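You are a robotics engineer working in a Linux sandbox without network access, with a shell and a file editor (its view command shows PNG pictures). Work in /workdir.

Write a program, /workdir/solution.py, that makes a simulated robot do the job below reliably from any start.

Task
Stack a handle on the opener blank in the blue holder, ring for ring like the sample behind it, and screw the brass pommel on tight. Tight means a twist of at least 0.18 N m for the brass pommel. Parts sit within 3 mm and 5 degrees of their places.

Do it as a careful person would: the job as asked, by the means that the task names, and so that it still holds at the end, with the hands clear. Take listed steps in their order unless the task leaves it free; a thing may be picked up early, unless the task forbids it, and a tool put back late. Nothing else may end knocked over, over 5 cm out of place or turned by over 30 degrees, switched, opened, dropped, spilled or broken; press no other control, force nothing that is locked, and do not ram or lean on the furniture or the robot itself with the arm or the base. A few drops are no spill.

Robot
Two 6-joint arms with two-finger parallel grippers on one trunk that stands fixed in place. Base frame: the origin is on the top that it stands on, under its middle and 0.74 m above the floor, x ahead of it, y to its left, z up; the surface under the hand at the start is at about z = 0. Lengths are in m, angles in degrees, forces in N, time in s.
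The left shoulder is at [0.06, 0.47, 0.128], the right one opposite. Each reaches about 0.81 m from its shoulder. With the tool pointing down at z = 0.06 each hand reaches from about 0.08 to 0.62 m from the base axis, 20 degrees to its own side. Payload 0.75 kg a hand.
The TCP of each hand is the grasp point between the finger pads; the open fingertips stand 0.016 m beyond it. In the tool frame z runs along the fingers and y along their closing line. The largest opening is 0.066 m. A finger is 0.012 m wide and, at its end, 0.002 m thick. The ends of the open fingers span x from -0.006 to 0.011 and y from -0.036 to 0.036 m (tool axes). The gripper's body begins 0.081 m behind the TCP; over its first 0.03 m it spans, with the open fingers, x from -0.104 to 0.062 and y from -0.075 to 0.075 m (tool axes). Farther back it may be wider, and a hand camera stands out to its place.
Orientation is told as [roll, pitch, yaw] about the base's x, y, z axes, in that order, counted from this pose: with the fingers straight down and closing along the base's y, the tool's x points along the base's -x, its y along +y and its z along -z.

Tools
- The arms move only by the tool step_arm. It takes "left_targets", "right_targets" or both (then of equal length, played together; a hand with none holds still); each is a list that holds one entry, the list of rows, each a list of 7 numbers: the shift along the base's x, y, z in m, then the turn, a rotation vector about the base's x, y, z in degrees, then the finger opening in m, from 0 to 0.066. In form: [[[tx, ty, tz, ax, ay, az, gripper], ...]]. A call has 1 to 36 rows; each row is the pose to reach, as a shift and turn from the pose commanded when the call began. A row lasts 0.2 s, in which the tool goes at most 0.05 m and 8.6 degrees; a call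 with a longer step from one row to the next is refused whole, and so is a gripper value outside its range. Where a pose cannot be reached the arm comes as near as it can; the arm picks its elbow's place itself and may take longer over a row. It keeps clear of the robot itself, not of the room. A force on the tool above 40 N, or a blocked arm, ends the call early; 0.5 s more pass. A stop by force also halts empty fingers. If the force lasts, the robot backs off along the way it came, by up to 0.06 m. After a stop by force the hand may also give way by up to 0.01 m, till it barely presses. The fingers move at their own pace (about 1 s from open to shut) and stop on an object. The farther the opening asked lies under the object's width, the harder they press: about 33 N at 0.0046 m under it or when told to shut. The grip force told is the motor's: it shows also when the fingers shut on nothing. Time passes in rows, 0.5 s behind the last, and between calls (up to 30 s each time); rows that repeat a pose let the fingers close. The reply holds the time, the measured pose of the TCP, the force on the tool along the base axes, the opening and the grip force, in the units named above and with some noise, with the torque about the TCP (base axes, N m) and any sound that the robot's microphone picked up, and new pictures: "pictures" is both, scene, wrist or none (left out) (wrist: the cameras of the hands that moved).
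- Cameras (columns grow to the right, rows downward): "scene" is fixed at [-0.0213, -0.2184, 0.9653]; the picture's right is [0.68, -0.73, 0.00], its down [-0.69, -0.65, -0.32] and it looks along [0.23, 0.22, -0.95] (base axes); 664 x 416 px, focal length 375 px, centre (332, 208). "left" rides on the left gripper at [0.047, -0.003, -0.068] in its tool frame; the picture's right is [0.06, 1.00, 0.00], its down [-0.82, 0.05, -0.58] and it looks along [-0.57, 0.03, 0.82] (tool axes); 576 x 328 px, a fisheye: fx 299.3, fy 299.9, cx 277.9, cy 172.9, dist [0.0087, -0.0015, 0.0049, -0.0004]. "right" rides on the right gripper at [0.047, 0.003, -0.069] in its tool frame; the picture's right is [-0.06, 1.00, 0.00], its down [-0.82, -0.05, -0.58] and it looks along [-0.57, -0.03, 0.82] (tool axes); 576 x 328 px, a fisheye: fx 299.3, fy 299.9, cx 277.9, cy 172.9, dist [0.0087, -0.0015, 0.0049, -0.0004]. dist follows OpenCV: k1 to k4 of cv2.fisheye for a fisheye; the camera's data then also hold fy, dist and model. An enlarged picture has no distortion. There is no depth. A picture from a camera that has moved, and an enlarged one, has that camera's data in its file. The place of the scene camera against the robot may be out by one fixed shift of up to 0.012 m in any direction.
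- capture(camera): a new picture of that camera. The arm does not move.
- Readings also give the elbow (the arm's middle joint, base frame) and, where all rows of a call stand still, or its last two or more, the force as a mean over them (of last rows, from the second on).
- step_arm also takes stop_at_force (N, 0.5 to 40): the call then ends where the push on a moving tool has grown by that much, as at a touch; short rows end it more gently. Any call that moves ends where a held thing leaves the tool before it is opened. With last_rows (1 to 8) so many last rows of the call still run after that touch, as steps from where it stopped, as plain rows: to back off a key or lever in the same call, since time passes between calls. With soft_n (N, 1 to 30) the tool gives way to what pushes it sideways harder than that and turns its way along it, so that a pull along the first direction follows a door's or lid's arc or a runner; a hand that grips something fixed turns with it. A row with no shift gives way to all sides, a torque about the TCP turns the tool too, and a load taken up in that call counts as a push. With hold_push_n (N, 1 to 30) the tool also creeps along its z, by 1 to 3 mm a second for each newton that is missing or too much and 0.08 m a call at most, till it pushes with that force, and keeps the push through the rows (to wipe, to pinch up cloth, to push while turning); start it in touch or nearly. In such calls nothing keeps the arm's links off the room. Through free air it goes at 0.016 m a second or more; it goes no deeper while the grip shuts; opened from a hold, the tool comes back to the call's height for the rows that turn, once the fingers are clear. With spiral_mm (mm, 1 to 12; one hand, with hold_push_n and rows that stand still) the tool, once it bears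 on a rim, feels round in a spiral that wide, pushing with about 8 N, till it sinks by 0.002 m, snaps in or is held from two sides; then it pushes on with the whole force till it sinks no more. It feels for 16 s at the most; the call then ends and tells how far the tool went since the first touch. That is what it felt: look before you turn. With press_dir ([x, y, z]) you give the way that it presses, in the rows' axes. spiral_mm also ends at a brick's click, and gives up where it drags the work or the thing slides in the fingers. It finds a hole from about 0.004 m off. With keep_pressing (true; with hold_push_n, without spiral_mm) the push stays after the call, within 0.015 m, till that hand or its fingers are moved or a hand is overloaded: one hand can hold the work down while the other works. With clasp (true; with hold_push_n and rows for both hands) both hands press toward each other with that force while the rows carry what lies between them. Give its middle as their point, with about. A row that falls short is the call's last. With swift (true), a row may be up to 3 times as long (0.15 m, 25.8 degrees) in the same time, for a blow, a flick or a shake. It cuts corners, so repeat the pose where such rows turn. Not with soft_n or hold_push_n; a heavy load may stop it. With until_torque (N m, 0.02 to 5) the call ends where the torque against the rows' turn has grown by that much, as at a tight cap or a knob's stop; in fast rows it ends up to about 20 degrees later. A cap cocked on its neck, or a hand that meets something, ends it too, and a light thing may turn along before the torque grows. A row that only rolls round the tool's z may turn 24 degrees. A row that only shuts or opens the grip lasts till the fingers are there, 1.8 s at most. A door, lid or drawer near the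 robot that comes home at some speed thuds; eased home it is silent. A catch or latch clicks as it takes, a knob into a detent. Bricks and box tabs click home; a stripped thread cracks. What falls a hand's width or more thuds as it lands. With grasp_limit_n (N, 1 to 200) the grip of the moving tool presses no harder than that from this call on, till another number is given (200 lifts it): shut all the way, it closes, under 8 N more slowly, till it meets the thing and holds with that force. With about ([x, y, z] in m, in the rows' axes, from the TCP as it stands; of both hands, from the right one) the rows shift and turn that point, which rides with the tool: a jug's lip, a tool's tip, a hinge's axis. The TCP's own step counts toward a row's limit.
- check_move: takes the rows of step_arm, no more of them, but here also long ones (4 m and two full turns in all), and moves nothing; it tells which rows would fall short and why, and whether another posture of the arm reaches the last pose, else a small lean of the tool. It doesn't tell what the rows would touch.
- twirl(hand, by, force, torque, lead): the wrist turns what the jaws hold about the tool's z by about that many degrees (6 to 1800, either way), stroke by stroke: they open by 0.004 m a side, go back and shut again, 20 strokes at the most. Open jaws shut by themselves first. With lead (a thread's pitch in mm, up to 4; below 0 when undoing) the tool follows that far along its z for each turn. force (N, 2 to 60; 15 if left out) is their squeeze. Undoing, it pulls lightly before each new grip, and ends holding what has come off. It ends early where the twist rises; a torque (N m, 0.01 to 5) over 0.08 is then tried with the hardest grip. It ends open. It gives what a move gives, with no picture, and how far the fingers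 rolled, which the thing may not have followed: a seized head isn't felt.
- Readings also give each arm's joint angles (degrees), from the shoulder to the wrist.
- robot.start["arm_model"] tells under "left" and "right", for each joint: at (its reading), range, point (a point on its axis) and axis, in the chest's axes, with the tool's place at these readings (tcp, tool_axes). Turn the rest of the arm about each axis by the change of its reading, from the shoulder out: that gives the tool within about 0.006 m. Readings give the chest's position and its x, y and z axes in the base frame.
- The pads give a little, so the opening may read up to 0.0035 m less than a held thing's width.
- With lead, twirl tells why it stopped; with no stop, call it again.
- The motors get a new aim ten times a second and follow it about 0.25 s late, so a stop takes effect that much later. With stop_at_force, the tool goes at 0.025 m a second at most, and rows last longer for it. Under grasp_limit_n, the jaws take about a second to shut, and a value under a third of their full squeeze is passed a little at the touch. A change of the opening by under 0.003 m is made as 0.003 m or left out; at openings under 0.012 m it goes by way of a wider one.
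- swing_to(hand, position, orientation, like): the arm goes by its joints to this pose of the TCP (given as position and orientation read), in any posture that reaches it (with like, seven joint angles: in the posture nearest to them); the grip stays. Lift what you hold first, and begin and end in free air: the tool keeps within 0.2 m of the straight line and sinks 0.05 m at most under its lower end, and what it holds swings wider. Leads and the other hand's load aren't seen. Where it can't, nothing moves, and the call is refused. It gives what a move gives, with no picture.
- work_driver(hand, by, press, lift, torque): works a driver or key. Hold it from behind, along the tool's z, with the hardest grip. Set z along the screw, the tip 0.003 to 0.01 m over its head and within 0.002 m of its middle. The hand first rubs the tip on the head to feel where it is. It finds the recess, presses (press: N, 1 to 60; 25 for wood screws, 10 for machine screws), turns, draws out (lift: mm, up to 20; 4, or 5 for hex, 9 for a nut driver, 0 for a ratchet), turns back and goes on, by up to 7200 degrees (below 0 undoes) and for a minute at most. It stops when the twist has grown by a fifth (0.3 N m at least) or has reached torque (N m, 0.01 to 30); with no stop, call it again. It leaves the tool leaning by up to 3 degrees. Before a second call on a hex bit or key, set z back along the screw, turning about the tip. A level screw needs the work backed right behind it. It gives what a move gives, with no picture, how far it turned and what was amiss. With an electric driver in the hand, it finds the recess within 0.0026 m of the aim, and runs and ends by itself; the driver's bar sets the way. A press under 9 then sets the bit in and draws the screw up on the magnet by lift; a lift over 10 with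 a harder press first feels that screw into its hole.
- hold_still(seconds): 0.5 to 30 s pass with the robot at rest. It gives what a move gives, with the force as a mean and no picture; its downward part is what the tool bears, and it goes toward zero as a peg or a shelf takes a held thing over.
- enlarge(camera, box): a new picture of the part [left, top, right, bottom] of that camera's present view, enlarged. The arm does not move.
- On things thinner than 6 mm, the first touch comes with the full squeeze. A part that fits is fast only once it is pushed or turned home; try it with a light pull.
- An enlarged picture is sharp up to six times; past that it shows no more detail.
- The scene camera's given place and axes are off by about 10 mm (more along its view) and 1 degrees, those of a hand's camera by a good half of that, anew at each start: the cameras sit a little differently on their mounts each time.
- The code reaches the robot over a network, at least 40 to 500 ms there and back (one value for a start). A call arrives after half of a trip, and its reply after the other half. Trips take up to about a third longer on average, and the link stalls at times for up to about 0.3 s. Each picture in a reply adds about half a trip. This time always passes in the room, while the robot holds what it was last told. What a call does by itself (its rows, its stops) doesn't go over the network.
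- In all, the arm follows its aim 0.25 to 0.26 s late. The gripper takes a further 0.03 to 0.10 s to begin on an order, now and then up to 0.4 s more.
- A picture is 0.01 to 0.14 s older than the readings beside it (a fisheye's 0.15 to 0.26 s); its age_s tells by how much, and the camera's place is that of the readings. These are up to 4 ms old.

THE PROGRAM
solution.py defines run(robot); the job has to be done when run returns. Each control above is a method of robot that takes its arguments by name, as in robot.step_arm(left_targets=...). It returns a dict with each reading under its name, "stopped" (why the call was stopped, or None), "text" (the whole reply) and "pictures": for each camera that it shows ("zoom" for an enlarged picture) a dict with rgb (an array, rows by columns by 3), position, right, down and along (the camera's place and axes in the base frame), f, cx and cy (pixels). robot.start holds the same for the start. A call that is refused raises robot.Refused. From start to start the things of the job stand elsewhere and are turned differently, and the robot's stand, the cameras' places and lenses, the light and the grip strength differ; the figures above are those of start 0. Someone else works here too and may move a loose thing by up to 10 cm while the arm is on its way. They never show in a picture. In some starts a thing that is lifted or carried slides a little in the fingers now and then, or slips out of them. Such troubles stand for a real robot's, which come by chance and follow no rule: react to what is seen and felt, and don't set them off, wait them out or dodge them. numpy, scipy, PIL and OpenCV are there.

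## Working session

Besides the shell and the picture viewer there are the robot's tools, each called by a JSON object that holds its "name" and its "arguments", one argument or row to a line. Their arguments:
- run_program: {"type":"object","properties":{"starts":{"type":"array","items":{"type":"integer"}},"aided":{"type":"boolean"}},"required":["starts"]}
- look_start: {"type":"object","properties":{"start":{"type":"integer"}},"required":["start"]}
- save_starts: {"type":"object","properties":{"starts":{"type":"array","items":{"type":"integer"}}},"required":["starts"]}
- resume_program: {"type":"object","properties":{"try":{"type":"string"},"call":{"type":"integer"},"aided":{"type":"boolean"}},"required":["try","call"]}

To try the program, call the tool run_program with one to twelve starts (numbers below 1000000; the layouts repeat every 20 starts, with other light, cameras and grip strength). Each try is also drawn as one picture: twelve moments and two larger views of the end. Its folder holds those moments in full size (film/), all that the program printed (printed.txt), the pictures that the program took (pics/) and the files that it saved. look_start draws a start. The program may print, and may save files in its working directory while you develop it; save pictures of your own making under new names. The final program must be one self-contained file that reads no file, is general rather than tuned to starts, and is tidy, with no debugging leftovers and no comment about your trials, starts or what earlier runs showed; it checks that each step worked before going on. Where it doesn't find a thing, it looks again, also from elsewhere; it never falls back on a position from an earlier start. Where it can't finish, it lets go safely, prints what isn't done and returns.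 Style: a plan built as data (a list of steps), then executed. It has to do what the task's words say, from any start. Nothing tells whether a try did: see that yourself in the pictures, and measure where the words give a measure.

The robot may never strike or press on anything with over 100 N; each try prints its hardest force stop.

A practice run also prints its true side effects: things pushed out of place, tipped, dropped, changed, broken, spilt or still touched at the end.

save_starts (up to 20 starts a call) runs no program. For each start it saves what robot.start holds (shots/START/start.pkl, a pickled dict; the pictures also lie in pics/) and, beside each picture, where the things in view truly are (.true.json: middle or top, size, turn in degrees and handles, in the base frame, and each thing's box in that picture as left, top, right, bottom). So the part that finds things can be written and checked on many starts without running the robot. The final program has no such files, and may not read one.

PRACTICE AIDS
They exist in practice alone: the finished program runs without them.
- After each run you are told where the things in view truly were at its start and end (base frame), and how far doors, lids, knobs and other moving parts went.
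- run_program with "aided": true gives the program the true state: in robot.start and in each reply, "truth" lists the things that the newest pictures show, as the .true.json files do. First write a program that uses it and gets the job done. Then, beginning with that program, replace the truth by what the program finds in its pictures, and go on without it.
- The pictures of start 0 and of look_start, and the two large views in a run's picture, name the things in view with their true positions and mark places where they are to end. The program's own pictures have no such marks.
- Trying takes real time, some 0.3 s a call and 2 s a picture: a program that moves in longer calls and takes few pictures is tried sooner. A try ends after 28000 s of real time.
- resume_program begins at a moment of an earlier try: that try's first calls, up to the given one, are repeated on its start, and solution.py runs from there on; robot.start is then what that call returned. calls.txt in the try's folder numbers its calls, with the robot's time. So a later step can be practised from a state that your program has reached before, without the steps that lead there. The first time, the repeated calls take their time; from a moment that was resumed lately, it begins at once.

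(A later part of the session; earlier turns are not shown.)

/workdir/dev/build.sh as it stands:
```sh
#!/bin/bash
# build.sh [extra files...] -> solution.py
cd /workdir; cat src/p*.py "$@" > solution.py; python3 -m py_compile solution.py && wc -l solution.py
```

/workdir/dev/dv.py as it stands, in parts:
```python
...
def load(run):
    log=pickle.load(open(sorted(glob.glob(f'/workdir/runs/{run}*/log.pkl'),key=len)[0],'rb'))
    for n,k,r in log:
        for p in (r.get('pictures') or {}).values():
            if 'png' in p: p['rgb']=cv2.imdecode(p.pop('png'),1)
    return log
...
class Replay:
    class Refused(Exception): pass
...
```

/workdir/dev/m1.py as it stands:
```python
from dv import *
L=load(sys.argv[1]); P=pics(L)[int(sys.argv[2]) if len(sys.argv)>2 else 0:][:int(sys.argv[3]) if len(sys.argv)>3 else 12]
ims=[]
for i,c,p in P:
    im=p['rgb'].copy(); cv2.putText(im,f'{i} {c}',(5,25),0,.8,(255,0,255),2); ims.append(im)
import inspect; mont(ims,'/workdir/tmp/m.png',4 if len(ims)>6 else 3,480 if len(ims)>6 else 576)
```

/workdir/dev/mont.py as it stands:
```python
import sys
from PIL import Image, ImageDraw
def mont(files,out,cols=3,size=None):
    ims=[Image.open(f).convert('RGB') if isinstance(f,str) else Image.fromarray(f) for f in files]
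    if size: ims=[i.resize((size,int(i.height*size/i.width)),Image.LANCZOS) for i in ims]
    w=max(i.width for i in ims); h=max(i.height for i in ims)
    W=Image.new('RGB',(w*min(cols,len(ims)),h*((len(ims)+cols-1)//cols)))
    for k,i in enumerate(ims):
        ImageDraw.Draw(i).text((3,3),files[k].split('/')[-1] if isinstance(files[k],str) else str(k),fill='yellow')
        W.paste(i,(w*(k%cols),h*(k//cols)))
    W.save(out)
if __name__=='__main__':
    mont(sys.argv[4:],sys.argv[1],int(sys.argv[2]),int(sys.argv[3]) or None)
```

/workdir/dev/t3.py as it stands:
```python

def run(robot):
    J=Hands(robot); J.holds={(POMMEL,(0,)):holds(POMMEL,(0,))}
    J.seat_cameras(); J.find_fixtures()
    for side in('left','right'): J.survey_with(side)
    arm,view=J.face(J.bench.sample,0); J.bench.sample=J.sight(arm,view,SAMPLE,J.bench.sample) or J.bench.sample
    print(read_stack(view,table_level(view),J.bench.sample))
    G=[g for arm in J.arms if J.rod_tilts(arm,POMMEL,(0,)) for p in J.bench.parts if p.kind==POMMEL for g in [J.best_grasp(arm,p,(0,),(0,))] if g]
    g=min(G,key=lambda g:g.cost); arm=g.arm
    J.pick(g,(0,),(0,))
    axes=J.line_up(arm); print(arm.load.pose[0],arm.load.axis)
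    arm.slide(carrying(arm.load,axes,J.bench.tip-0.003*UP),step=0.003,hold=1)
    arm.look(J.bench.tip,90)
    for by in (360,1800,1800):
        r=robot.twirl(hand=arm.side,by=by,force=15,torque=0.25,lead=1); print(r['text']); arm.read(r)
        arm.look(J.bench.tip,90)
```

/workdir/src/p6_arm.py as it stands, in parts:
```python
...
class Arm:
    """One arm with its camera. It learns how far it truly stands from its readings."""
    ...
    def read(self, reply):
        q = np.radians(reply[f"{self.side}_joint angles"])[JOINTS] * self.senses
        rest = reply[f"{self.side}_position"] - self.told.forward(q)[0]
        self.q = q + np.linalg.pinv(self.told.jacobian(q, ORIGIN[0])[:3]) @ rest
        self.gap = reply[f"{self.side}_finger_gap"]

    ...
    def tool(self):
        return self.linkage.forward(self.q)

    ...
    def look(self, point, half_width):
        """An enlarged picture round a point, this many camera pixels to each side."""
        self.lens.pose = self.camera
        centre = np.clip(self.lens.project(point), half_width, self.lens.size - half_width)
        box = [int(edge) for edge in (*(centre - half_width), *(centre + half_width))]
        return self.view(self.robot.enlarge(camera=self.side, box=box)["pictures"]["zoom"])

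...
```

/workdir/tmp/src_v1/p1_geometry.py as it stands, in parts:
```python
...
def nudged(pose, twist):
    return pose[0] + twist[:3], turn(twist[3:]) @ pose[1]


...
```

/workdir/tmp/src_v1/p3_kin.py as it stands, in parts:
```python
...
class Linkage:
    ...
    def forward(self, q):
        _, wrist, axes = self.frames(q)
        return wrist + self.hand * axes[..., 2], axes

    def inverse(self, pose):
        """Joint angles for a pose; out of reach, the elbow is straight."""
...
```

View /workdir/tmp/m.png

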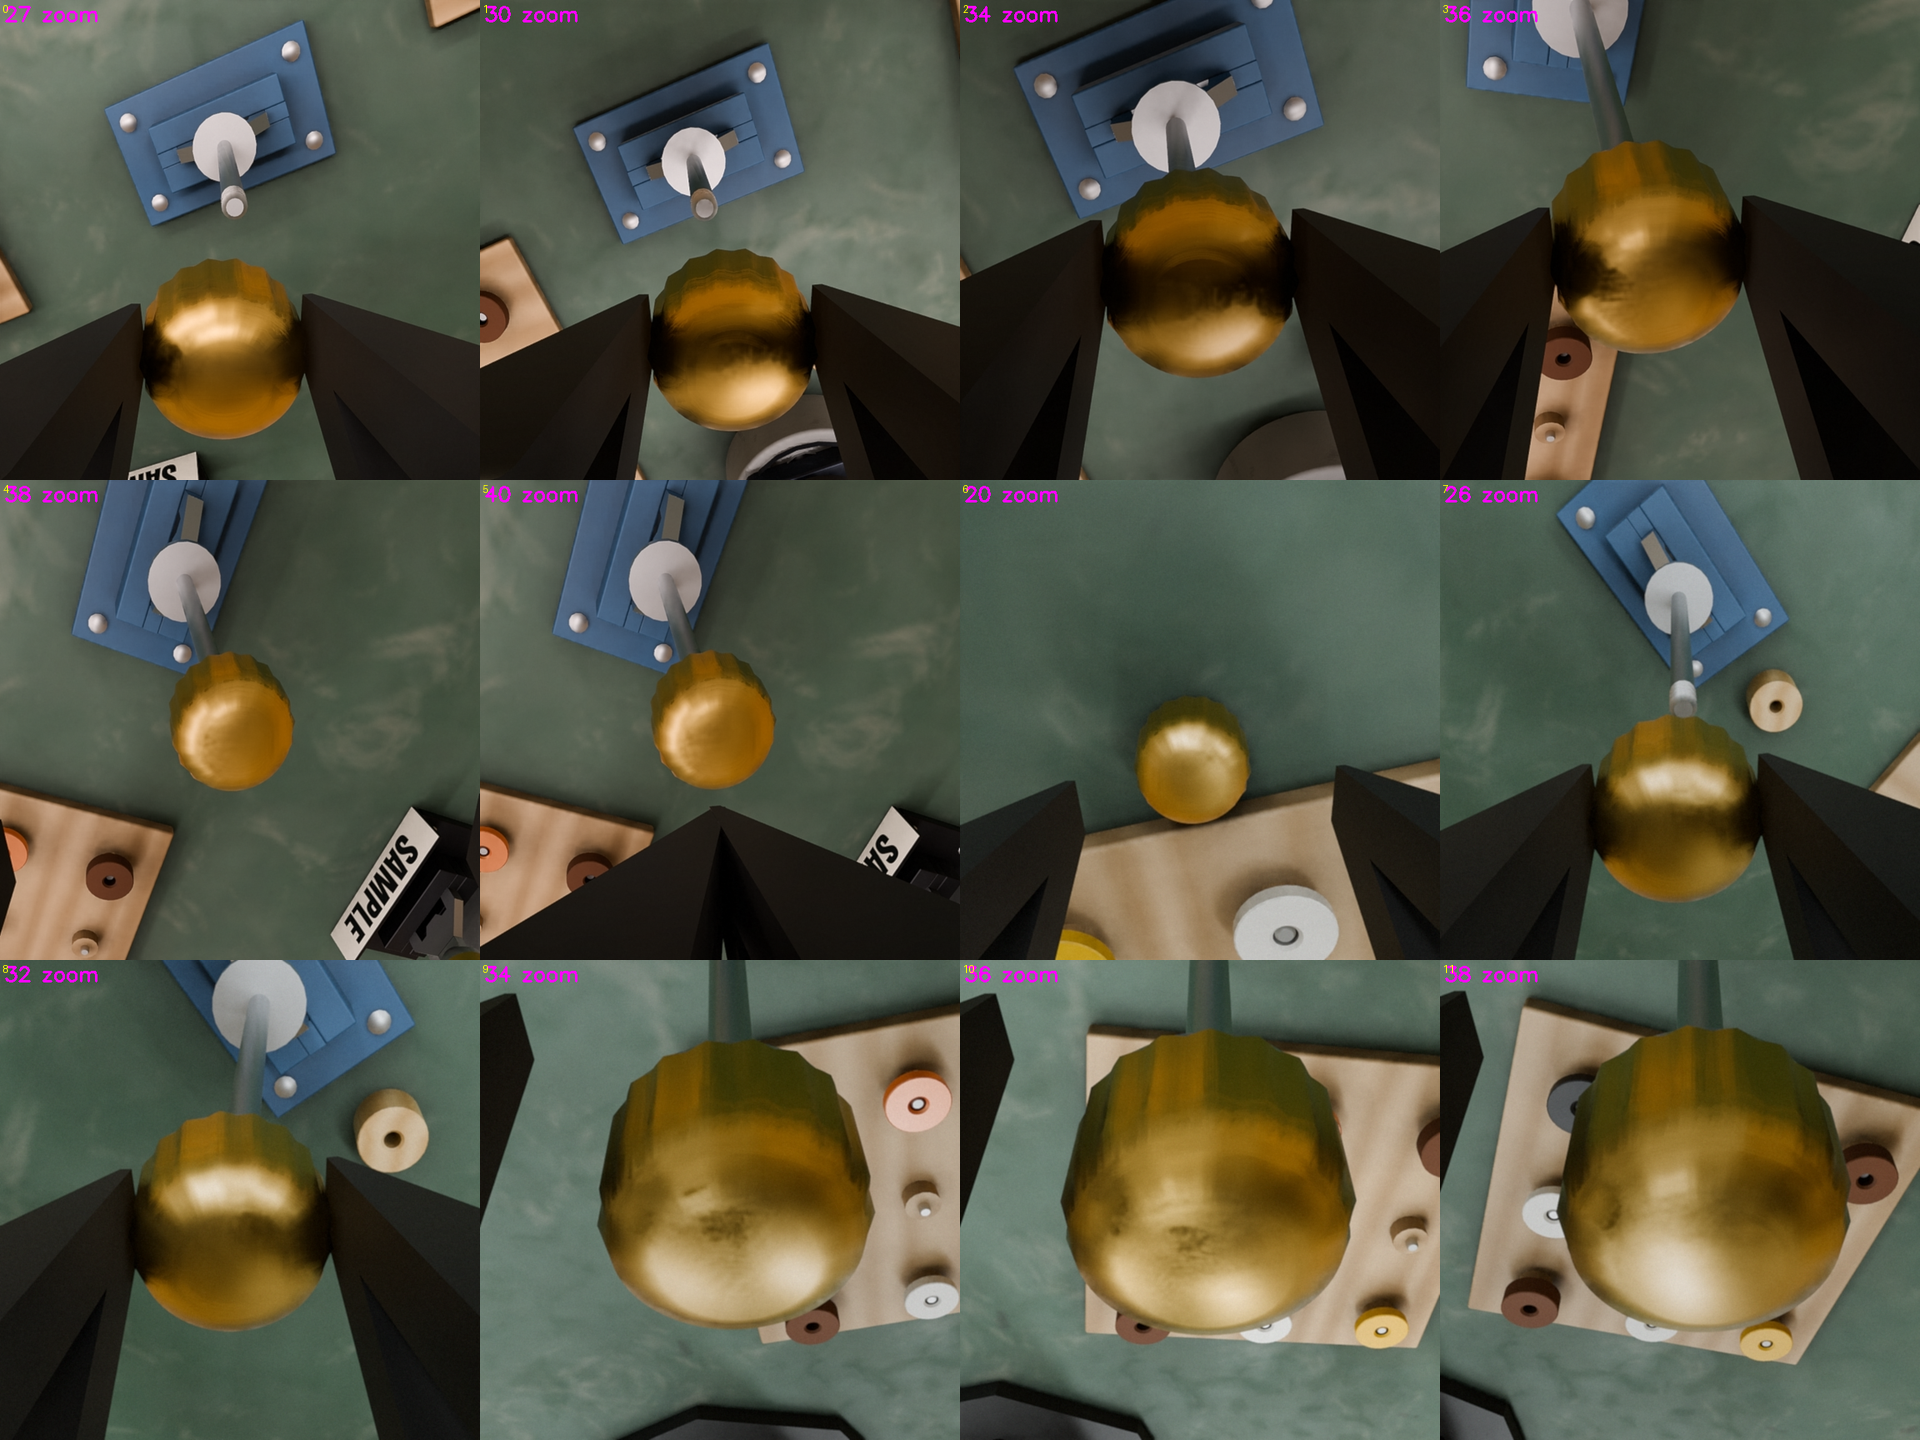

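```bash
cd /workdir; python3 - <<'E'
import sys; sys.path.insert(0,'/workdir/dev')
from dv import *
for r in('011_start2','011_start3'):
    for i,(n,k,x) in enumerate(load(r)):
        if n=='twirl': print(r,i,k,{a:b for a,b in x.items() if not a.startswith(('left','chest','text','pic'))})
E
ls runs/011_start3 runs/011_start3/film; tail -12 runs/011_start3/calls.txt | cut -c1-300
```

```text
011_start2 35 {'hand': 'right', 'by': 360, 'force': 15, 'torque': 0.25, 'lead': 1} {'stopped': 'the arm has no room for the strokes', 't': 110.0, 'right_position': [0.1959, -0.0063, 0.2106], 'right_orientation': [3.9, -5.2, -75.8], 'right_contact_force': [2.3, 9.2, 7.1], 'right_wrist_torque': [-0.17, 0.09, 0.03], 'right_finger_gap': 0.0252, 'right_gripper_force': 15.4, 'right_joint angles': [76.1, 28.6, 0.0, 52.6, -5.9, 101.5, 150.6], 'right_elbow': [0.1071, -0.28, 0.363], 'fingers rolled': 311.0, 'strokes': 5}
011_start2 37 {'hand': 'right', 'by': 1800, 'force': 15, 'torque': 0.25, 'lead': 1} {'stopped': 'the force on the tool changed by as much as was asked; the commanded pose is now the measured one', 't': 156.7, 'right_position': [0.1911, -0.0024, 0.2683], 'right_orientation': [3.0, -5.9, -64.0], 'right_contact_force': [-2.1, -8.6, -6.0], 'right_wrist_torque': [0.17, -0.08, -0.01], 'right_finger_gap': 0.0656, 'right_gripper_force': 0.1, 'right_joint angles': [76.8, 35.9, 0.0, 28.3, -6.9, 118.2, 137.5], 'right_elbow': [0.1109, -0.252, 0.3358], 'fingers rolled': 60.0, 'strokes': 1}
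011_start2 39 {'hand': 'right', 'by': 1800, 'force': 15, 'torque': 0.25, 'lead': 1} {'stopped': 'the jaws are shut, and hold nothing', 't': 162.1, 'right_position': [0.1909, -0.0026, 0.2694], 'right_orientation': [3.1, -5.8, -64.0], 'right_contact_force': [-1.5, -8.5, -6.1], 'right_mean force': [-1.45, -6.56, -5.41], 'right_wrist_torque': [0.13, -0.06, -0.04], 'right_finger_gap': 0.0, 'right_gripper_force': 3.9, 'right_joint angles': [76.8, 35.8, 0.0, 28.2, -6.9, 118.3, 137.5], 'right_elbow': [0.1109, -0.252, 0.3358], 'fingers rolled': 0.0, 'strokes': 0}
011_start3 33 {'hand': 'right', 'by': 360, 'force': 15, 'torque': 0.25, 'lead': 1} {'stopped': None, 't': 126.7, 'right_position': [0.3086, -0.1072, 0.1797], 'right_orientation': [5.1, -2.1, -117.3], 'right_contact_force': [2.6, 5.9, 2.1], 'right_mean force': [3.3, 5.67, 1.88], 'right_wrist_torque': [-0.16, 0.0, -0.04], 'right_finger_gap': 0.0659, 'right_gripper_force': 0.1, 'right_joint angles': [58.0, 17.2, 0.0, 76.3, -5.3, 88.1, 175.4], 'right_elbow': [0.137, -0.3471, 0.3971], 'fingers rolled': 153.0, 'strokes': 5}
011_start3 35 {'hand': 'right', 'by': 1800, 'force': 15, 'torque': 0.25, 'lead': 1} {'stopped': None, 't': 192.7, 'right_position': [0.3079, -0.1083, 0.1765], 'right_orientation': [3.7, -3.2, -99.7], 'right_contact_force': [2.4, 2.8, 0.7], 'right_mean force': [1.81, 3.14, 0.28], 'right_wrist_torque': [0.12, 0.01, 0.0], 'right_finger_gap': 0.0659, 'right_gripper_force': 0.0, 'right_joint angles': [57.7, 16.9, 0.0, 77.3, -4.6, 87.3, 157.5], 'right_elbow': [0.1369, -0.3478, 0.3982], 'fingers rolled': 181.0, 'strokes': 4}
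011_start3 37 {'hand': 'right', 'by': 1800, 'force': 15, 'torque': 0.25, 'lead': 1} {'stopped': None, 't': 269.5, 'right_position': [0.3071, -0.1078, 0.1755], 'right_orientation': [2.2, -3.6, -89.4], 'right_contact_force': [2.2, 4.0, 1.8], 'right_mean force': [3.12, 5.21, 2.71], 'right_wrist_torque': [0.01, -0.01, -0.01], 'right_finger_gap': 0.0657, 'right_gripper_force': 0.1, 'right_joint angles': [57.4, 17.1, 0.0, 77.2, -3.8, 87.4, 147.0], 'right_elbow': [0.1381, -0.348, 0.397], 'fingers rolled': 246.0, 'strokes': 5}
runs/011_start3:
calls.txt
film
film.png
log.pkl
pics
printed.txt
solution.py

runs/011_start3/film:
00_0s.png
01_6s.png
02_7s.png
03_22s.png
04_29s.png
05_38s.png
06_44s.png
07_51s.png
08_57s.png
09_193s.png
10_270s.png
11_270s.png
27 53.5 s step_arm
28 54.3 s step_arm
29 55.1 s step_arm
30 56.0 s step_arm
31 57.2 s step_arm
32 57.3 s enlarge
33 126.7 s twirl
34 126.8 s enlarge
35 192.7 s twirl
36 192.9 s enlarge
37 269.5 s twirl
38 269.6 s enlarge
```

View /workdir/runs/011_start3/film.png

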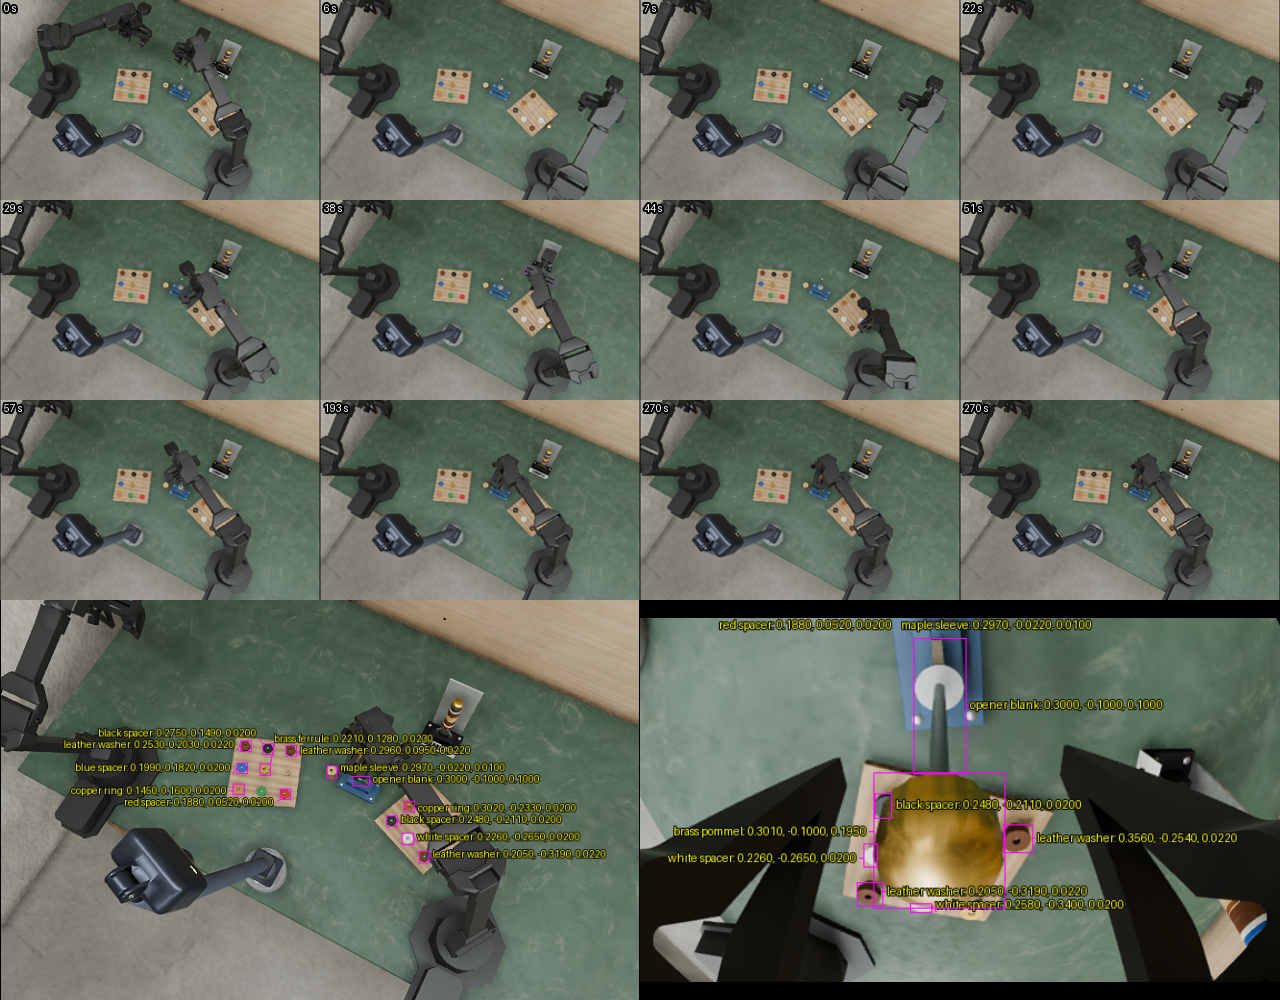

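```bash
cd /workdir; cat > dev/hyb.py <<'E'

import pickle as _pk, traceback as _tb, glob as _gl
class _Rec:
    def __init__(s,r):
        s._r=r; s.Refused=r.Refused; s.i=0
        s.old=_pk.load(open(_gl.glob(f'/workdir/runs/{RESUME[0]}/log.pkl')[0],'rb'))[:RESUME[1]+1]; s.log=list(s.old); s.start=s._fat(s.old[0][2])
    def _fat(s,r):
        r=dict(r); r['pictures']={c:{**p,'rgb':cv2.imdecode(p['png'],1)} for c,p in (r.get('pictures') or {}).items()}; return r
    def _slim(s,r):
        r=dict(r); r['pictures']={c:{**{k:v for k,v in p.items() if k!='rgb'},'png':cv2.imencode('.png',p['rgb'])[1]} for c,p in (r.get('pictures') or {}).items()}; return r
    def __getattr__(s,n):
        def f(**k):
            s.i+=1
            if s.i<len(s.old):
                if s.old[s.i][0]!=n: raise SystemError(f'replay diverged at {s.i}: {n}')
                if 'refused' in s.old[s.i][2]: raise s.Refused(s.old[s.i][2]['refused'])
                return s._fat(s.old[s.i][2])
            try: r=getattr(s._r,n)(**k)
            except s.Refused as e: s.log.append((n,k,{'refused':str(e)})); raise
            s.log.append((n,k,s._slim(r))); return r
        return f
_run=run
def run(robot):
    r=_Rec(robot)
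    try: _run(r)
    except Exception: _tb.print_exc()
    finally: _pk.dump(r.log,open('log.pkl','wb'))
E
python3 - <<'E'
s=open('/workdir/dev/t3.py').read()
s=s[:s.index("    arm.look(J.bench.tip,90)\n    for by")]
s+='''    def say(tag,r):
        h=arm.side; arm.read(r)
        print(tag,'t%.0f'%r['t'],'j6 %.1f'%np.degrees(arm.q[5]),np.round(arm.tool[0]*1000,1),'F',np.round(r[h+'_contact_force']),'T',r[h+'_wrist_torque'],'gap %.1f g%.0f'%(arm.gap*1000,r[h+'_gripper_force']),r['stopped'] or '',[ (np.round(np.array(t['centre'])*1000,1).tolist(),t['yaw'],t.get('tilt')) for t in r.get('truth',[]) if 'pommel' in t['name']] if r.get('pictures') else '')
    def roll(deg,pace,gap,sink=0,**k):
        axis=arm.told.forward(arm.q+arm.lead)[1][:,2]; n=max(1,int(np.ceil(abs(deg)/pace)))
        rows=[[*map(float,axis*sink*i/n),*map(float,axis*deg*i/n),gap] for i in range(1,n+1)]
        r=robot.step_arm(**{arm.side+'_targets':[rows]},**k); say(f'roll {deg:.0f}',r); return r
    roll(0,8,0,pictures='wrist')
    for k in range(3): roll(50,8,0,pictures='wrist' if k==2 else 'none')
    for stroke in range(7):
        roll(0,8,0.036,pictures='wrist'); roll(-150-np.degrees(arm.q[5]),22,0.036,sink=0.0008); roll(0,8,0,grasp_limit_n=10)
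        roll(150,22,0); roll(150,22,0)
    roll(0,8,0.036,pictures='wrist'); arm.look(J.bench.tip,90)
RESUME=('011_start3',31)
'''
open('/workdir/dev/t4.py','w').write(s)
E
dev/build.sh dev/t4.py dev/hyb.py
```

```text
1572 solution.py
```

{"name": "resume_program", "arguments": {
  "try": "011_start3",
  "call": 31,
  "aided": true
}}

```text
start 3: the program ran to its end; ended at 155 s after 41 calls; force stops 0; side effects: none; picture: runs/012_start3/film.png
truly, at the start (base frame, m): brass ferrule middle [0.221, 0.128, 0.023], turned -68.0 degrees; black spacer middle [0.248, -0.211, 0.02], turned -112.0 degrees; red spacer middle [0.188, 0.052, 0.02], turned -68.0 degrees; white spacer middle [0.258, -0.34, 0.02], turned -112.0 degrees; leather washer middle [0.253, 0.203, 0.022], turned -68.0 degrees; leather washer middle [0.205, -0.319, 0.022], turned -112.0 degrees; copper ring middle [0.145, 0.16, 0.02], turned -68.0 degrees; maple sleeve middle [0.297, -0.022, 0.01], turned 79.0 degrees; copper ring middle [0.302, -0.233, 0.02], turned -112.0 degrees; leather washer middle [0.296, 0.095, 0.022], turned -68.0 degrees; leather washer middle [0.356, -0.254, 0.022], turned -112.0 degrees; white spacer middle [0.226, -0.265, 0.02], turned -112.0 degrees; blue spacer middle [0.199, 0.182, 0.02], turned -68.0 degrees; black spacer middle [0.275, 0.149, 0.02], turned -68.0 degrees; brass pommel middle [0.254, -0.387, 0.009], turned 82.0 degrees; opener blank middle [0.3, -0.1, 0.1], turned -90.0 degrees
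truly, at the end (base frame, m): brass ferrule middle [0.221, 0.128, 0.023], turned -68.0 degrees; black spacer middle [0.248, -0.211, 0.02], turned -112.0 degrees; red spacer middle [0.188, 0.052, 0.02], turned -68.0 degrees; white spacer middle [0.258, -0.34, 0.02], turned -112.0 degrees; leather washer middle [0.253, 0.203, 0.022], turned -68.0 degrees; leather washer middle [0.205, -0.319, 0.022], turned -112.0 degrees; copper ring middle [0.145, 0.16, 0.02], turned -68.0 degrees; maple sleeve middle [0.297, -0.022, 0.01], turned 79.0 degrees; copper ring middle [0.301, -0.233, 0.02], turned -111.0 degrees; leather washer middle [0.296, 0.095, 0.022], turned -68.0 degrees; leather washer middle [0.453, -0.323, 0.005], turned 130.0 degrees; white spacer middle [0.226, -0.265, 0.02], turned -112.0 degrees; blue spacer middle [0.199, 0.182, 0.02], turned -68.0 degrees; black spacer middle [0.275, 0.149, 0.02], turned -68.0 degrees; brass pommel middle [0.275, -0.606, 0.013], turned -126.0 degrees; opener blank middle [0.3, -0.1, 0.1], turned -90.0 degrees
-149.9 [ 297.3 -100.2  220. ] F [-0. -1.  1.] T [-0.1, 0.11, -0.03] gap 0.0 g0  
roll 150 t104 j6 -1.0 [ 296.9 -100.2  218.9] F [-3. -6. -3.] T [0.08, -0.07, 0.04] gap 0.0 g0  
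roll 150 t106 j6 148.8 [ 296.3 -100.9  219.8] F [ -6. -10.  -5.] T [0.06, -0.12, 0.01] gap 0.0 g0  
roll 0 t108 j6 149.4 [ 296.2 -101.1  220.2] F [-2. -5. -3.] T [0.13, -0.08, 0.04] gap 35.9 g0  [([275.0, -606.0, 13.0], -126.0, 90)]
roll -299 t112 j6 -149.5 [298.5 -99.6 219.3] F [1. 2. 2.] T [-0.09, 0.05, -0.1] gap 35.9 g0  
roll 0 t114 j6 -149.7 [298.2 -99.4 219. ] F [-2. -2. -0.] T [0.01, -0.03, -0.02] gap 0.0 g18  
roll 150 t117 j6 -0.8 [ 296.8 -100.3  218.9] F [-1. -0.  0.] T [-0.13, 0.08, -0.01] gap 0.0 g19  
roll 150 t119 j6 149.3 [ 296.1 -100.8  218.8] F [-6. -9. -5.] T [0.11, -0.11, 0.01] gap 0.0 g19  
roll 0 t120 j6 149.5 [ 295.9 -101.3  219.2] F [-4. -6. -5.] T [0.17, -0.04, -0.02] gap 35.9 g0  [([275.0, -606.0, 13.0], -126.0, 90)]
roll -300 t124 j6 -148.7 [ 297.8 -100.5  218.9] F [-1. -3. -1.] T [0.03, -0.01, 0.0] gap 35.9 g0  
roll 0 t126 j6 -149.5 [ 297.6 -100.6  218.4] F [-5. -7. -3.] T [0.2, -0.08, 0.02] gap 0.0 g0  
roll 150 t128 j6 -0.4 [ 296.7 -100.8  218. ] F [-5. -8. -4.] T [0.09, -0.13, 0.01] gap 0.0 g0  
roll 150 t130 j6 149.9 [ 296.8 -101.1  218.5] F [-2. -3. -1.] T [-0.12, 0.04, -0.01] gap 0.0 g0  
roll 0 t132 j6 150.3 [ 296.9 -100.8  218.5] F [-5. -8. -4.] T [0.05, -0.14, -0.01] gap 35.9 g0  [([275.0, -606.0, 13.0], -126.0, 90)]
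roll -300 t135 j6 -149.3 [ 298.  -101.   217.4] F [-4. -6. -2.] T [0.02, 0.03, -0.01] gap 35.9 g0  
roll 0 t138 j6 -149.8 [ 297.8 -100.5  217.3] F [-4. -6. -3.] T [0.11, -0.16, 0.0] gap 0.0 g19  
roll 150 t140 j6 -0.7 [ 296.7 -100.8  217.8] F [-3. -4. -1.] T [-0.11, -0.01, -0.01] gap 0.0 g19  
roll 150 t142 j6 149.4 [ 296.7 -101.   217.4] F [ -6. -10.  -4.] T [0.02, -0.07, 0.04] gap 0.0 g19  
roll 0 t144 j6 149.5 [ 296.9 -101.1  217.5] F [-1. -3. -2.] T [0.15, -0.08, 0.02] gap 35.9 g0  [([275.0, -606.0, 13.0], -126.0, 90)]
roll -300 t147 j6 -149.0 [ 298.1 -101.7  216.6] F [-5. -8. -3.] T [0.08, -0.04, 0.03] gap 35.9 g0  
roll 0 t150 j6 -149.5 [ 297.9 -100.7  216.3] F [-0.  0.  0.] T [-0.11, 0.09, 0.03] gap 0.4 g0  
roll 150 t152 j6 -0.3 [ 297.5 -100.3  216.5] F [-1.  2.  3.] T [-0.2, 0.04, 0.0] gap 0.4 g0  
roll 150 t154 j6 149.6 [ 297.2 -100.   216.9] F [-1. -0.  2.] T [-0.09, 0.07, 0.0] gap 0.4 g0  
roll 0 t155 j6 150.2 [ 297.  -100.2  217. ] F [-5. -6. -3.] T [0.12, -0.15, -0.02] gap 36.5 g0  [([275.0, -606.0, 13.0], -126.0, 90)]
```

```bash
cd /workdir; head -14 runs/012_start3/printed.txt | cut -c1-250; python3 dev/m1.py 012_start3 -9 6
```

```text
(np.float32(38.809284), ('brass ferrule', 'black spacer', 'red spacer', 'white spacer', 'leather washer', 'leather washer', 'copper ring', 'maple sleeve', 'copper ring', 'leather washer', 'leather washer', 'white spacer', 'blue spacer', 'black spacer
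[ 0.0013482  -0.0002841   0.00942896] [ 0.00907322 -0.06221601 -0.99802147]
roll 0 t65 j6 1.1 [298.5 -97.  210.7] F [3. 6. 1.] T [-0.12, 0.0, -0.07] gap 25.2 g24  [([300.0, -102.0, 198.0], 79.0, 4)]
roll 50 t67 j6 50.8 [298.3 -99.1 211.2] F [ 0. -1. -3.] T [0.06, 0.03, 0.03] gap 25.2 g24  
roll 50 t69 j6 101.1 [ 296.9 -100.2  216.4] F [-3. -7. -5.] T [0.11, -0.08, 0.02] gap 25.2 g24  
roll 50 t71 j6 151.3 [ 296.9 -101.1  220.5] F [-5. -9. -5.] T [0.15, -0.06, 0.02] gap 25.2 g24  [([299.0, -105.0, 207.0], -71.0, 6)]
roll 0 t72 j6 151.4 [ 296.8 -100.9  220.7] F [-3. -6. -3.] T [0.01, -0.01, 0.02] gap 36.1 g0  [([391.0, -329.0, 15.0], -98.0, 58)]
roll -301 t76 j6 -149.3 [297.9 -99.3 221.4] F [3. 3. 4.] T [-0.11, 0.15, -0.04] gap 36.1 g0  
roll 0 t78 j6 -149.7 [297.5 -98.7 218.9] F [2. 4. 3.] T [-0.01, 0.06, -0.01] gap 0.2 g0  
roll 150 t80 j6 -0.7 [ 296.4 -100.7  221.6] F [-6. -8. -6.] T [0.15, -0.11, 0.02] gap 0.2 g0  
roll 150 t82 j6 149.3 [ 296.2 -100.8  221.1] F [-4. -8. -4.] T [0.09, -0.01, 0.03] gap 0.2 g0  
roll 0 t84 j6 149.7 [ 295.9 -101.1  221.8] F [ 0. -2. -0.] T [-0.02, 0.02, -0.01] gap 36.1 g0  [([275.0, -606.0, 13.0], -126.0, 90)]
roll -300 t88 j6 -149.4 [ 297.3 -100.4  220.3] F [-2. -4. -1.] T [0.0, -0.01, -0.01] gap 36.1 g0  
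roll 0 t91 j6 -149.7 [297.4 -99.5 220.1] F [-3. -4. -2.] T [0.08, -0.13, 0.01] gap 0.0 g19  
```

View /workdir/tmp/m.png

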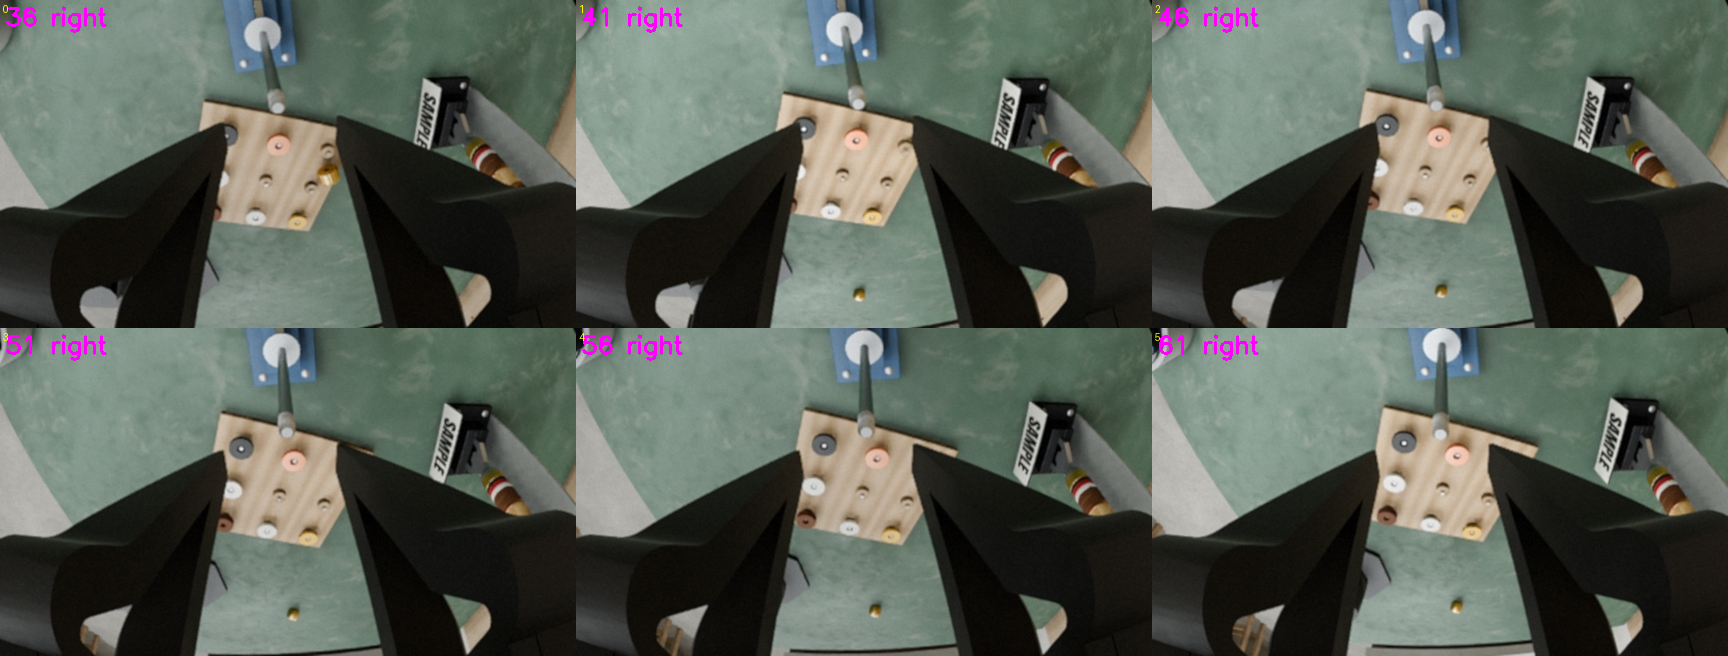

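```bash
cd /workdir; python3 - <<'E'
import sys; sys.path.insert(0,'/workdir/dev')
from dv import *
L=load('012_start3'); A=Arm(Replay(L),'right'); cmd=None
for i,(n,k,r) in enumerate(L):
    if i==0: cmd=A.told.forward(A.q)
    if n=='step_arm' and 'right_targets' in k:
        row=np.array(k['right_targets'][0][-1]); cmd=nudged(cmd,np.r_[row[:3],np.radians(row[3:6])]); A.read(r)
        qc=A.told.inverse(cmd)
        if i>=22 and i<60: print(i,'q',np.degrees(A.q).round(2),'cmd-q',((np.degrees(qc-A.q)+180)%360-180).round(2),'F',r['right_contact_force'],np.round(row[3:6]))
E
```

```text
22 q [ 24.06 -10.24 145.17  -2.26  46.9  -36.6 ] cmd-q [ 1.41  2.29  0.6  -1.99 -2.59  2.85] F [2.1, 0.0, 4.4] [0. 0. 0.]
23 q [ 24.02 -10.24 145.27  -2.19  46.71 -36.6 ] cmd-q [ 1.46  2.29  0.5  -2.06 -2.4   2.85] F [3.0, 0.5, 12.2] [ 0. -0. -0.]
24 q [ 24.06 -15.25 142.67  -2.36  54.34 -36.8 ] cmd-q [ 1.38  0.55 -0.31 -1.68 -2.04  2.81] F [0.1, -0.5, -6.5] [ 1. -2. -0.]
25 q [ 57.2   19.12  59.38  -2.5  104.07  -0.7 ] cmd-q [ 0.71  0.64 -0.39 -1.16 -0.3   0.48] F [-6.4, -9.7, -6.8] [-1. -0. -5.]
27 q [59.35 17.94 68.46 -6.22 96.05  0.8 ] cmd-q [ 0.49 -1.59  0.7  -1.21 -0.81  0.84] F [6.0, 9.5, 3.8] [-0. -4.  0.]
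28 q [59.13 17.9  68.44 -6.39 96.13  1.3 ] cmd-q [ 0.1  -1.54 -0.36 -0.79 -0.47  0.49] F [1.2, 2.8, -3.5] [ 1. -0. -1.]
29 q [58.83 17.88 68.18 -5.69 96.09  0.7 ] cmd-q [ 0.39 -1.53 -0.11 -1.09 -0.8   0.48] F [0.9, 2.2, -3.4] [0. 0. 1.]
30 q [59.38 17.75 68.88 -6.31 95.65  1.2 ] cmd-q [ 0.51 -1.39  0.41 -1.06 -0.41  0.52] F [6.5, 10.8, 3.0] [-1.  0.  0.]
31 q [59.1  17.62 69.88 -6.2  94.77  1.1 ] cmd-q [ 0.14 -1.47  0.54 -0.56 -0.62  0.22] F [5.9, 10.5, 3.0] [ 0.  0. -0.]
32 q [59.04 17.4  70.14 -6.18 94.73  1.1 ] cmd-q [ 0.2  -1.26  0.28 -0.58 -0.59  0.22] F [3.0, 6.5, 1.3] [ 0. -0. -0.]
33 q [59.26 17.32 70.2  -6.92 95.19 50.8 ] cmd-q [ 0.12 -0.4  -0.88 -0.16  0.32  0.57] F [0.2, -1.1, -3.1] [  4.  -4. -50.]
34 q [ 59.89  17.3   69.31  -8.11  96.51 101.1 ] cmd-q [-0.51 -0.02 -0.52  1.03 -0.37  0.25] F [-3.0, -7.3, -4.8] [  4.  -4. -50.]
35 q [ 60.    17.3   68.54  -8.5   97.44 151.3 ] cmd-q [-0.47 -0.4   0.82  1.09 -1.97  0.19] F [-5.4, -8.6, -5.2] [  5.  -5. -50.]
36 q [ 60.03  17.33  68.46  -8.53  97.49 151.4 ] cmd-q [-0.51 -0.43  0.9   1.12 -2.02  0.09] F [-2.9, -5.8, -3.3] [ 0. -0. -0.]
37 q [  60.18   18.06   67.29   -8.91   98.32 -149.3 ] cmd-q [-0.21 -1.4   2.67  0.5  -3.43 -0.23] F [2.6, 3.0, 3.7] [-30.  33. 298.]
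38 q [  60.22   18.1    67.7    -8.79   97.9  -149.7 ] cmd-q [-0.25 -1.44  2.26  0.39 -3.01  0.17] F [2.4, 4.0, 2.7] [ 0. -0. -0.]
39 q [60.02 18.12 67.14 -8.39 99.02 -0.7 ] cmd-q [ 0.27  0.6  -0.09 -0.78 -0.58  1.26] F [-5.9, -8.4, -5.5] [  15.  -18. -148.]
40 q [ 59.86  18.38  66.84  -8.02  99.44 149.3 ] cmd-q [-0.66 -0.09  0.61  1.27 -1.67  0.52] F [-4.5, -7.9, -4.5] [  13.  -19. -148.]
41 q [ 59.87  18.36  66.73  -8.01  99.65 149.7 ] cmd-q [-0.67 -0.07  0.72  1.27 -1.87  0.12] F [0.1, -2.2, -0.2] [ 0. -0. -0.]
42 q [  59.75   19.03   66.01   -7.98  100.2  -149.4 ] cmd-q [-0.19 -1.23  2.36  0.43 -3.41 -0.19] F [-1.7, -3.8, -1.3] [-23.  38. 296.]
43 q [  59.77   19.07   65.99   -7.91  100.01 -149.7 ] cmd-q [-0.21 -1.27  2.39  0.36 -3.22  0.11] F [-2.6, -3.9, -2.0] [ 0. -0. -0.]
44 q [ 59.59  19.25  65.68  -7.4  100.85  -0.6 ] cmd-q [ 0.23  0.53 -0.11 -0.81 -0.68  1.06] F [-3.5, -4.9, -2.9] [  11.  -20. -148.]
45 q [ 59.39  19.75  64.79  -6.91 101.82 149.6 ] cmd-q [-0.63 -0.14  0.82  1.08 -1.87  0.2 ] F [-3.7, -6.5, -3.0] [   9.  -21. -148.]
46 q [ 59.38  19.76  64.76  -6.91 101.78 149.9 ] cmd-q [-0.62 -0.15  0.85  1.08 -1.82 -0.1 ] F [-1.5, -2.9, -1.0] [ 0. -0. -0.]
47 q [  59.21   20.19   64.31   -6.9   102.41 -149.4 ] cmd-q [-0.17 -0.99  2.1   0.44 -3.29 -0.49] F [-3.5, -7.5, -3.9] [-14.  42. 297.]
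48 q [  59.27   20.29   64.17   -6.91  102.28 -149.9 ] cmd-q [-0.24 -1.09  2.24  0.45 -3.15  0.01] F [-0.4, -1.1, 0.8] [ 0. -0. -0.]
49 q [ 58.99  20.7   63.75  -6.2  102.86  -1.  ] cmd-q [ 0.36  0.33  0.07 -1.03 -0.64  1.18] F [-3.4, -6.4, -3.2] [   6.  -22. -148.]
50 q [ 58.79  21.16  62.9   -5.71 104.02 148.8 ] cmd-q [-0.68 -0.23  0.87  1.27 -1.9   0.72] F [-5.8, -9.5, -5.2] [   4.  -22. -148.]
51 q [ 58.79  21.19  62.79  -5.7  104.2  149.4 ] cmd-q [-0.68 -0.25  0.98  1.27 -2.08  0.12] F [-2.1, -5.3, -3.4] [ 0. -0. -0.]
52 q [  58.72   21.88   61.91   -5.89  104.53 -149.5 ] cmd-q [-0.19 -1.41  2.74  0.52 -3.32 -0.14] F [1.1, 2.3, 2.3] [ -3.  47. 296.]
53 q [  58.68   21.9    61.93   -5.71  104.52 -149.7 ] cmd-q [-0.16 -1.44  2.73  0.34 -3.31  0.06] F [-1.8, -2.2, -0.4] [ 0. -0. -0.]
54 q [ 58.47  22.03  61.78  -5.02 105.12  -0.8 ] cmd-q [ 0.27  0.38  0.1  -0.91 -0.67  1.17] F [-0.7, -0.5, 0.3] [   1.  -24. -148.]
55 q [ 58.32  22.31  61.4   -4.59 105.79 149.3 ] cmd-q [-0.72 -0.16  0.72  1.26 -1.72  0.57] F [-5.6, -8.8, -4.8] [  -1.  -24. -148.]
56 q [ 58.3   22.32  61.33  -4.6  106.01 149.5 ] cmd-q [-0.71 -0.17  0.79  1.27 -1.94  0.37] F [-4.4, -6.4, -4.6] [-0. -0. -0.]
57 q [  58.2    22.94   60.43   -4.7   106.56 -148.7 ] cmd-q [-0.2  -1.3   2.62  0.46 -3.44 -0.73] F [-0.7, -3.0, -0.8] [  6.  51. 295.]
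58 q [  58.26   23.01   60.44   -4.82  106.63 -149.5 ] cmd-q [-0.27 -1.36  2.6   0.58 -3.52  0.07] F [-4.8, -6.6, -2.9] [-0. -0. -0.]
59 q [ 58.2   23.32  60.08  -4.5  107.27  -0.4 ] cmd-q [ 0.25  0.57 -0.22 -0.87 -0.44  1.04] F [-4.7, -7.8, -4.5] [  -3.  -27. -148.]
```

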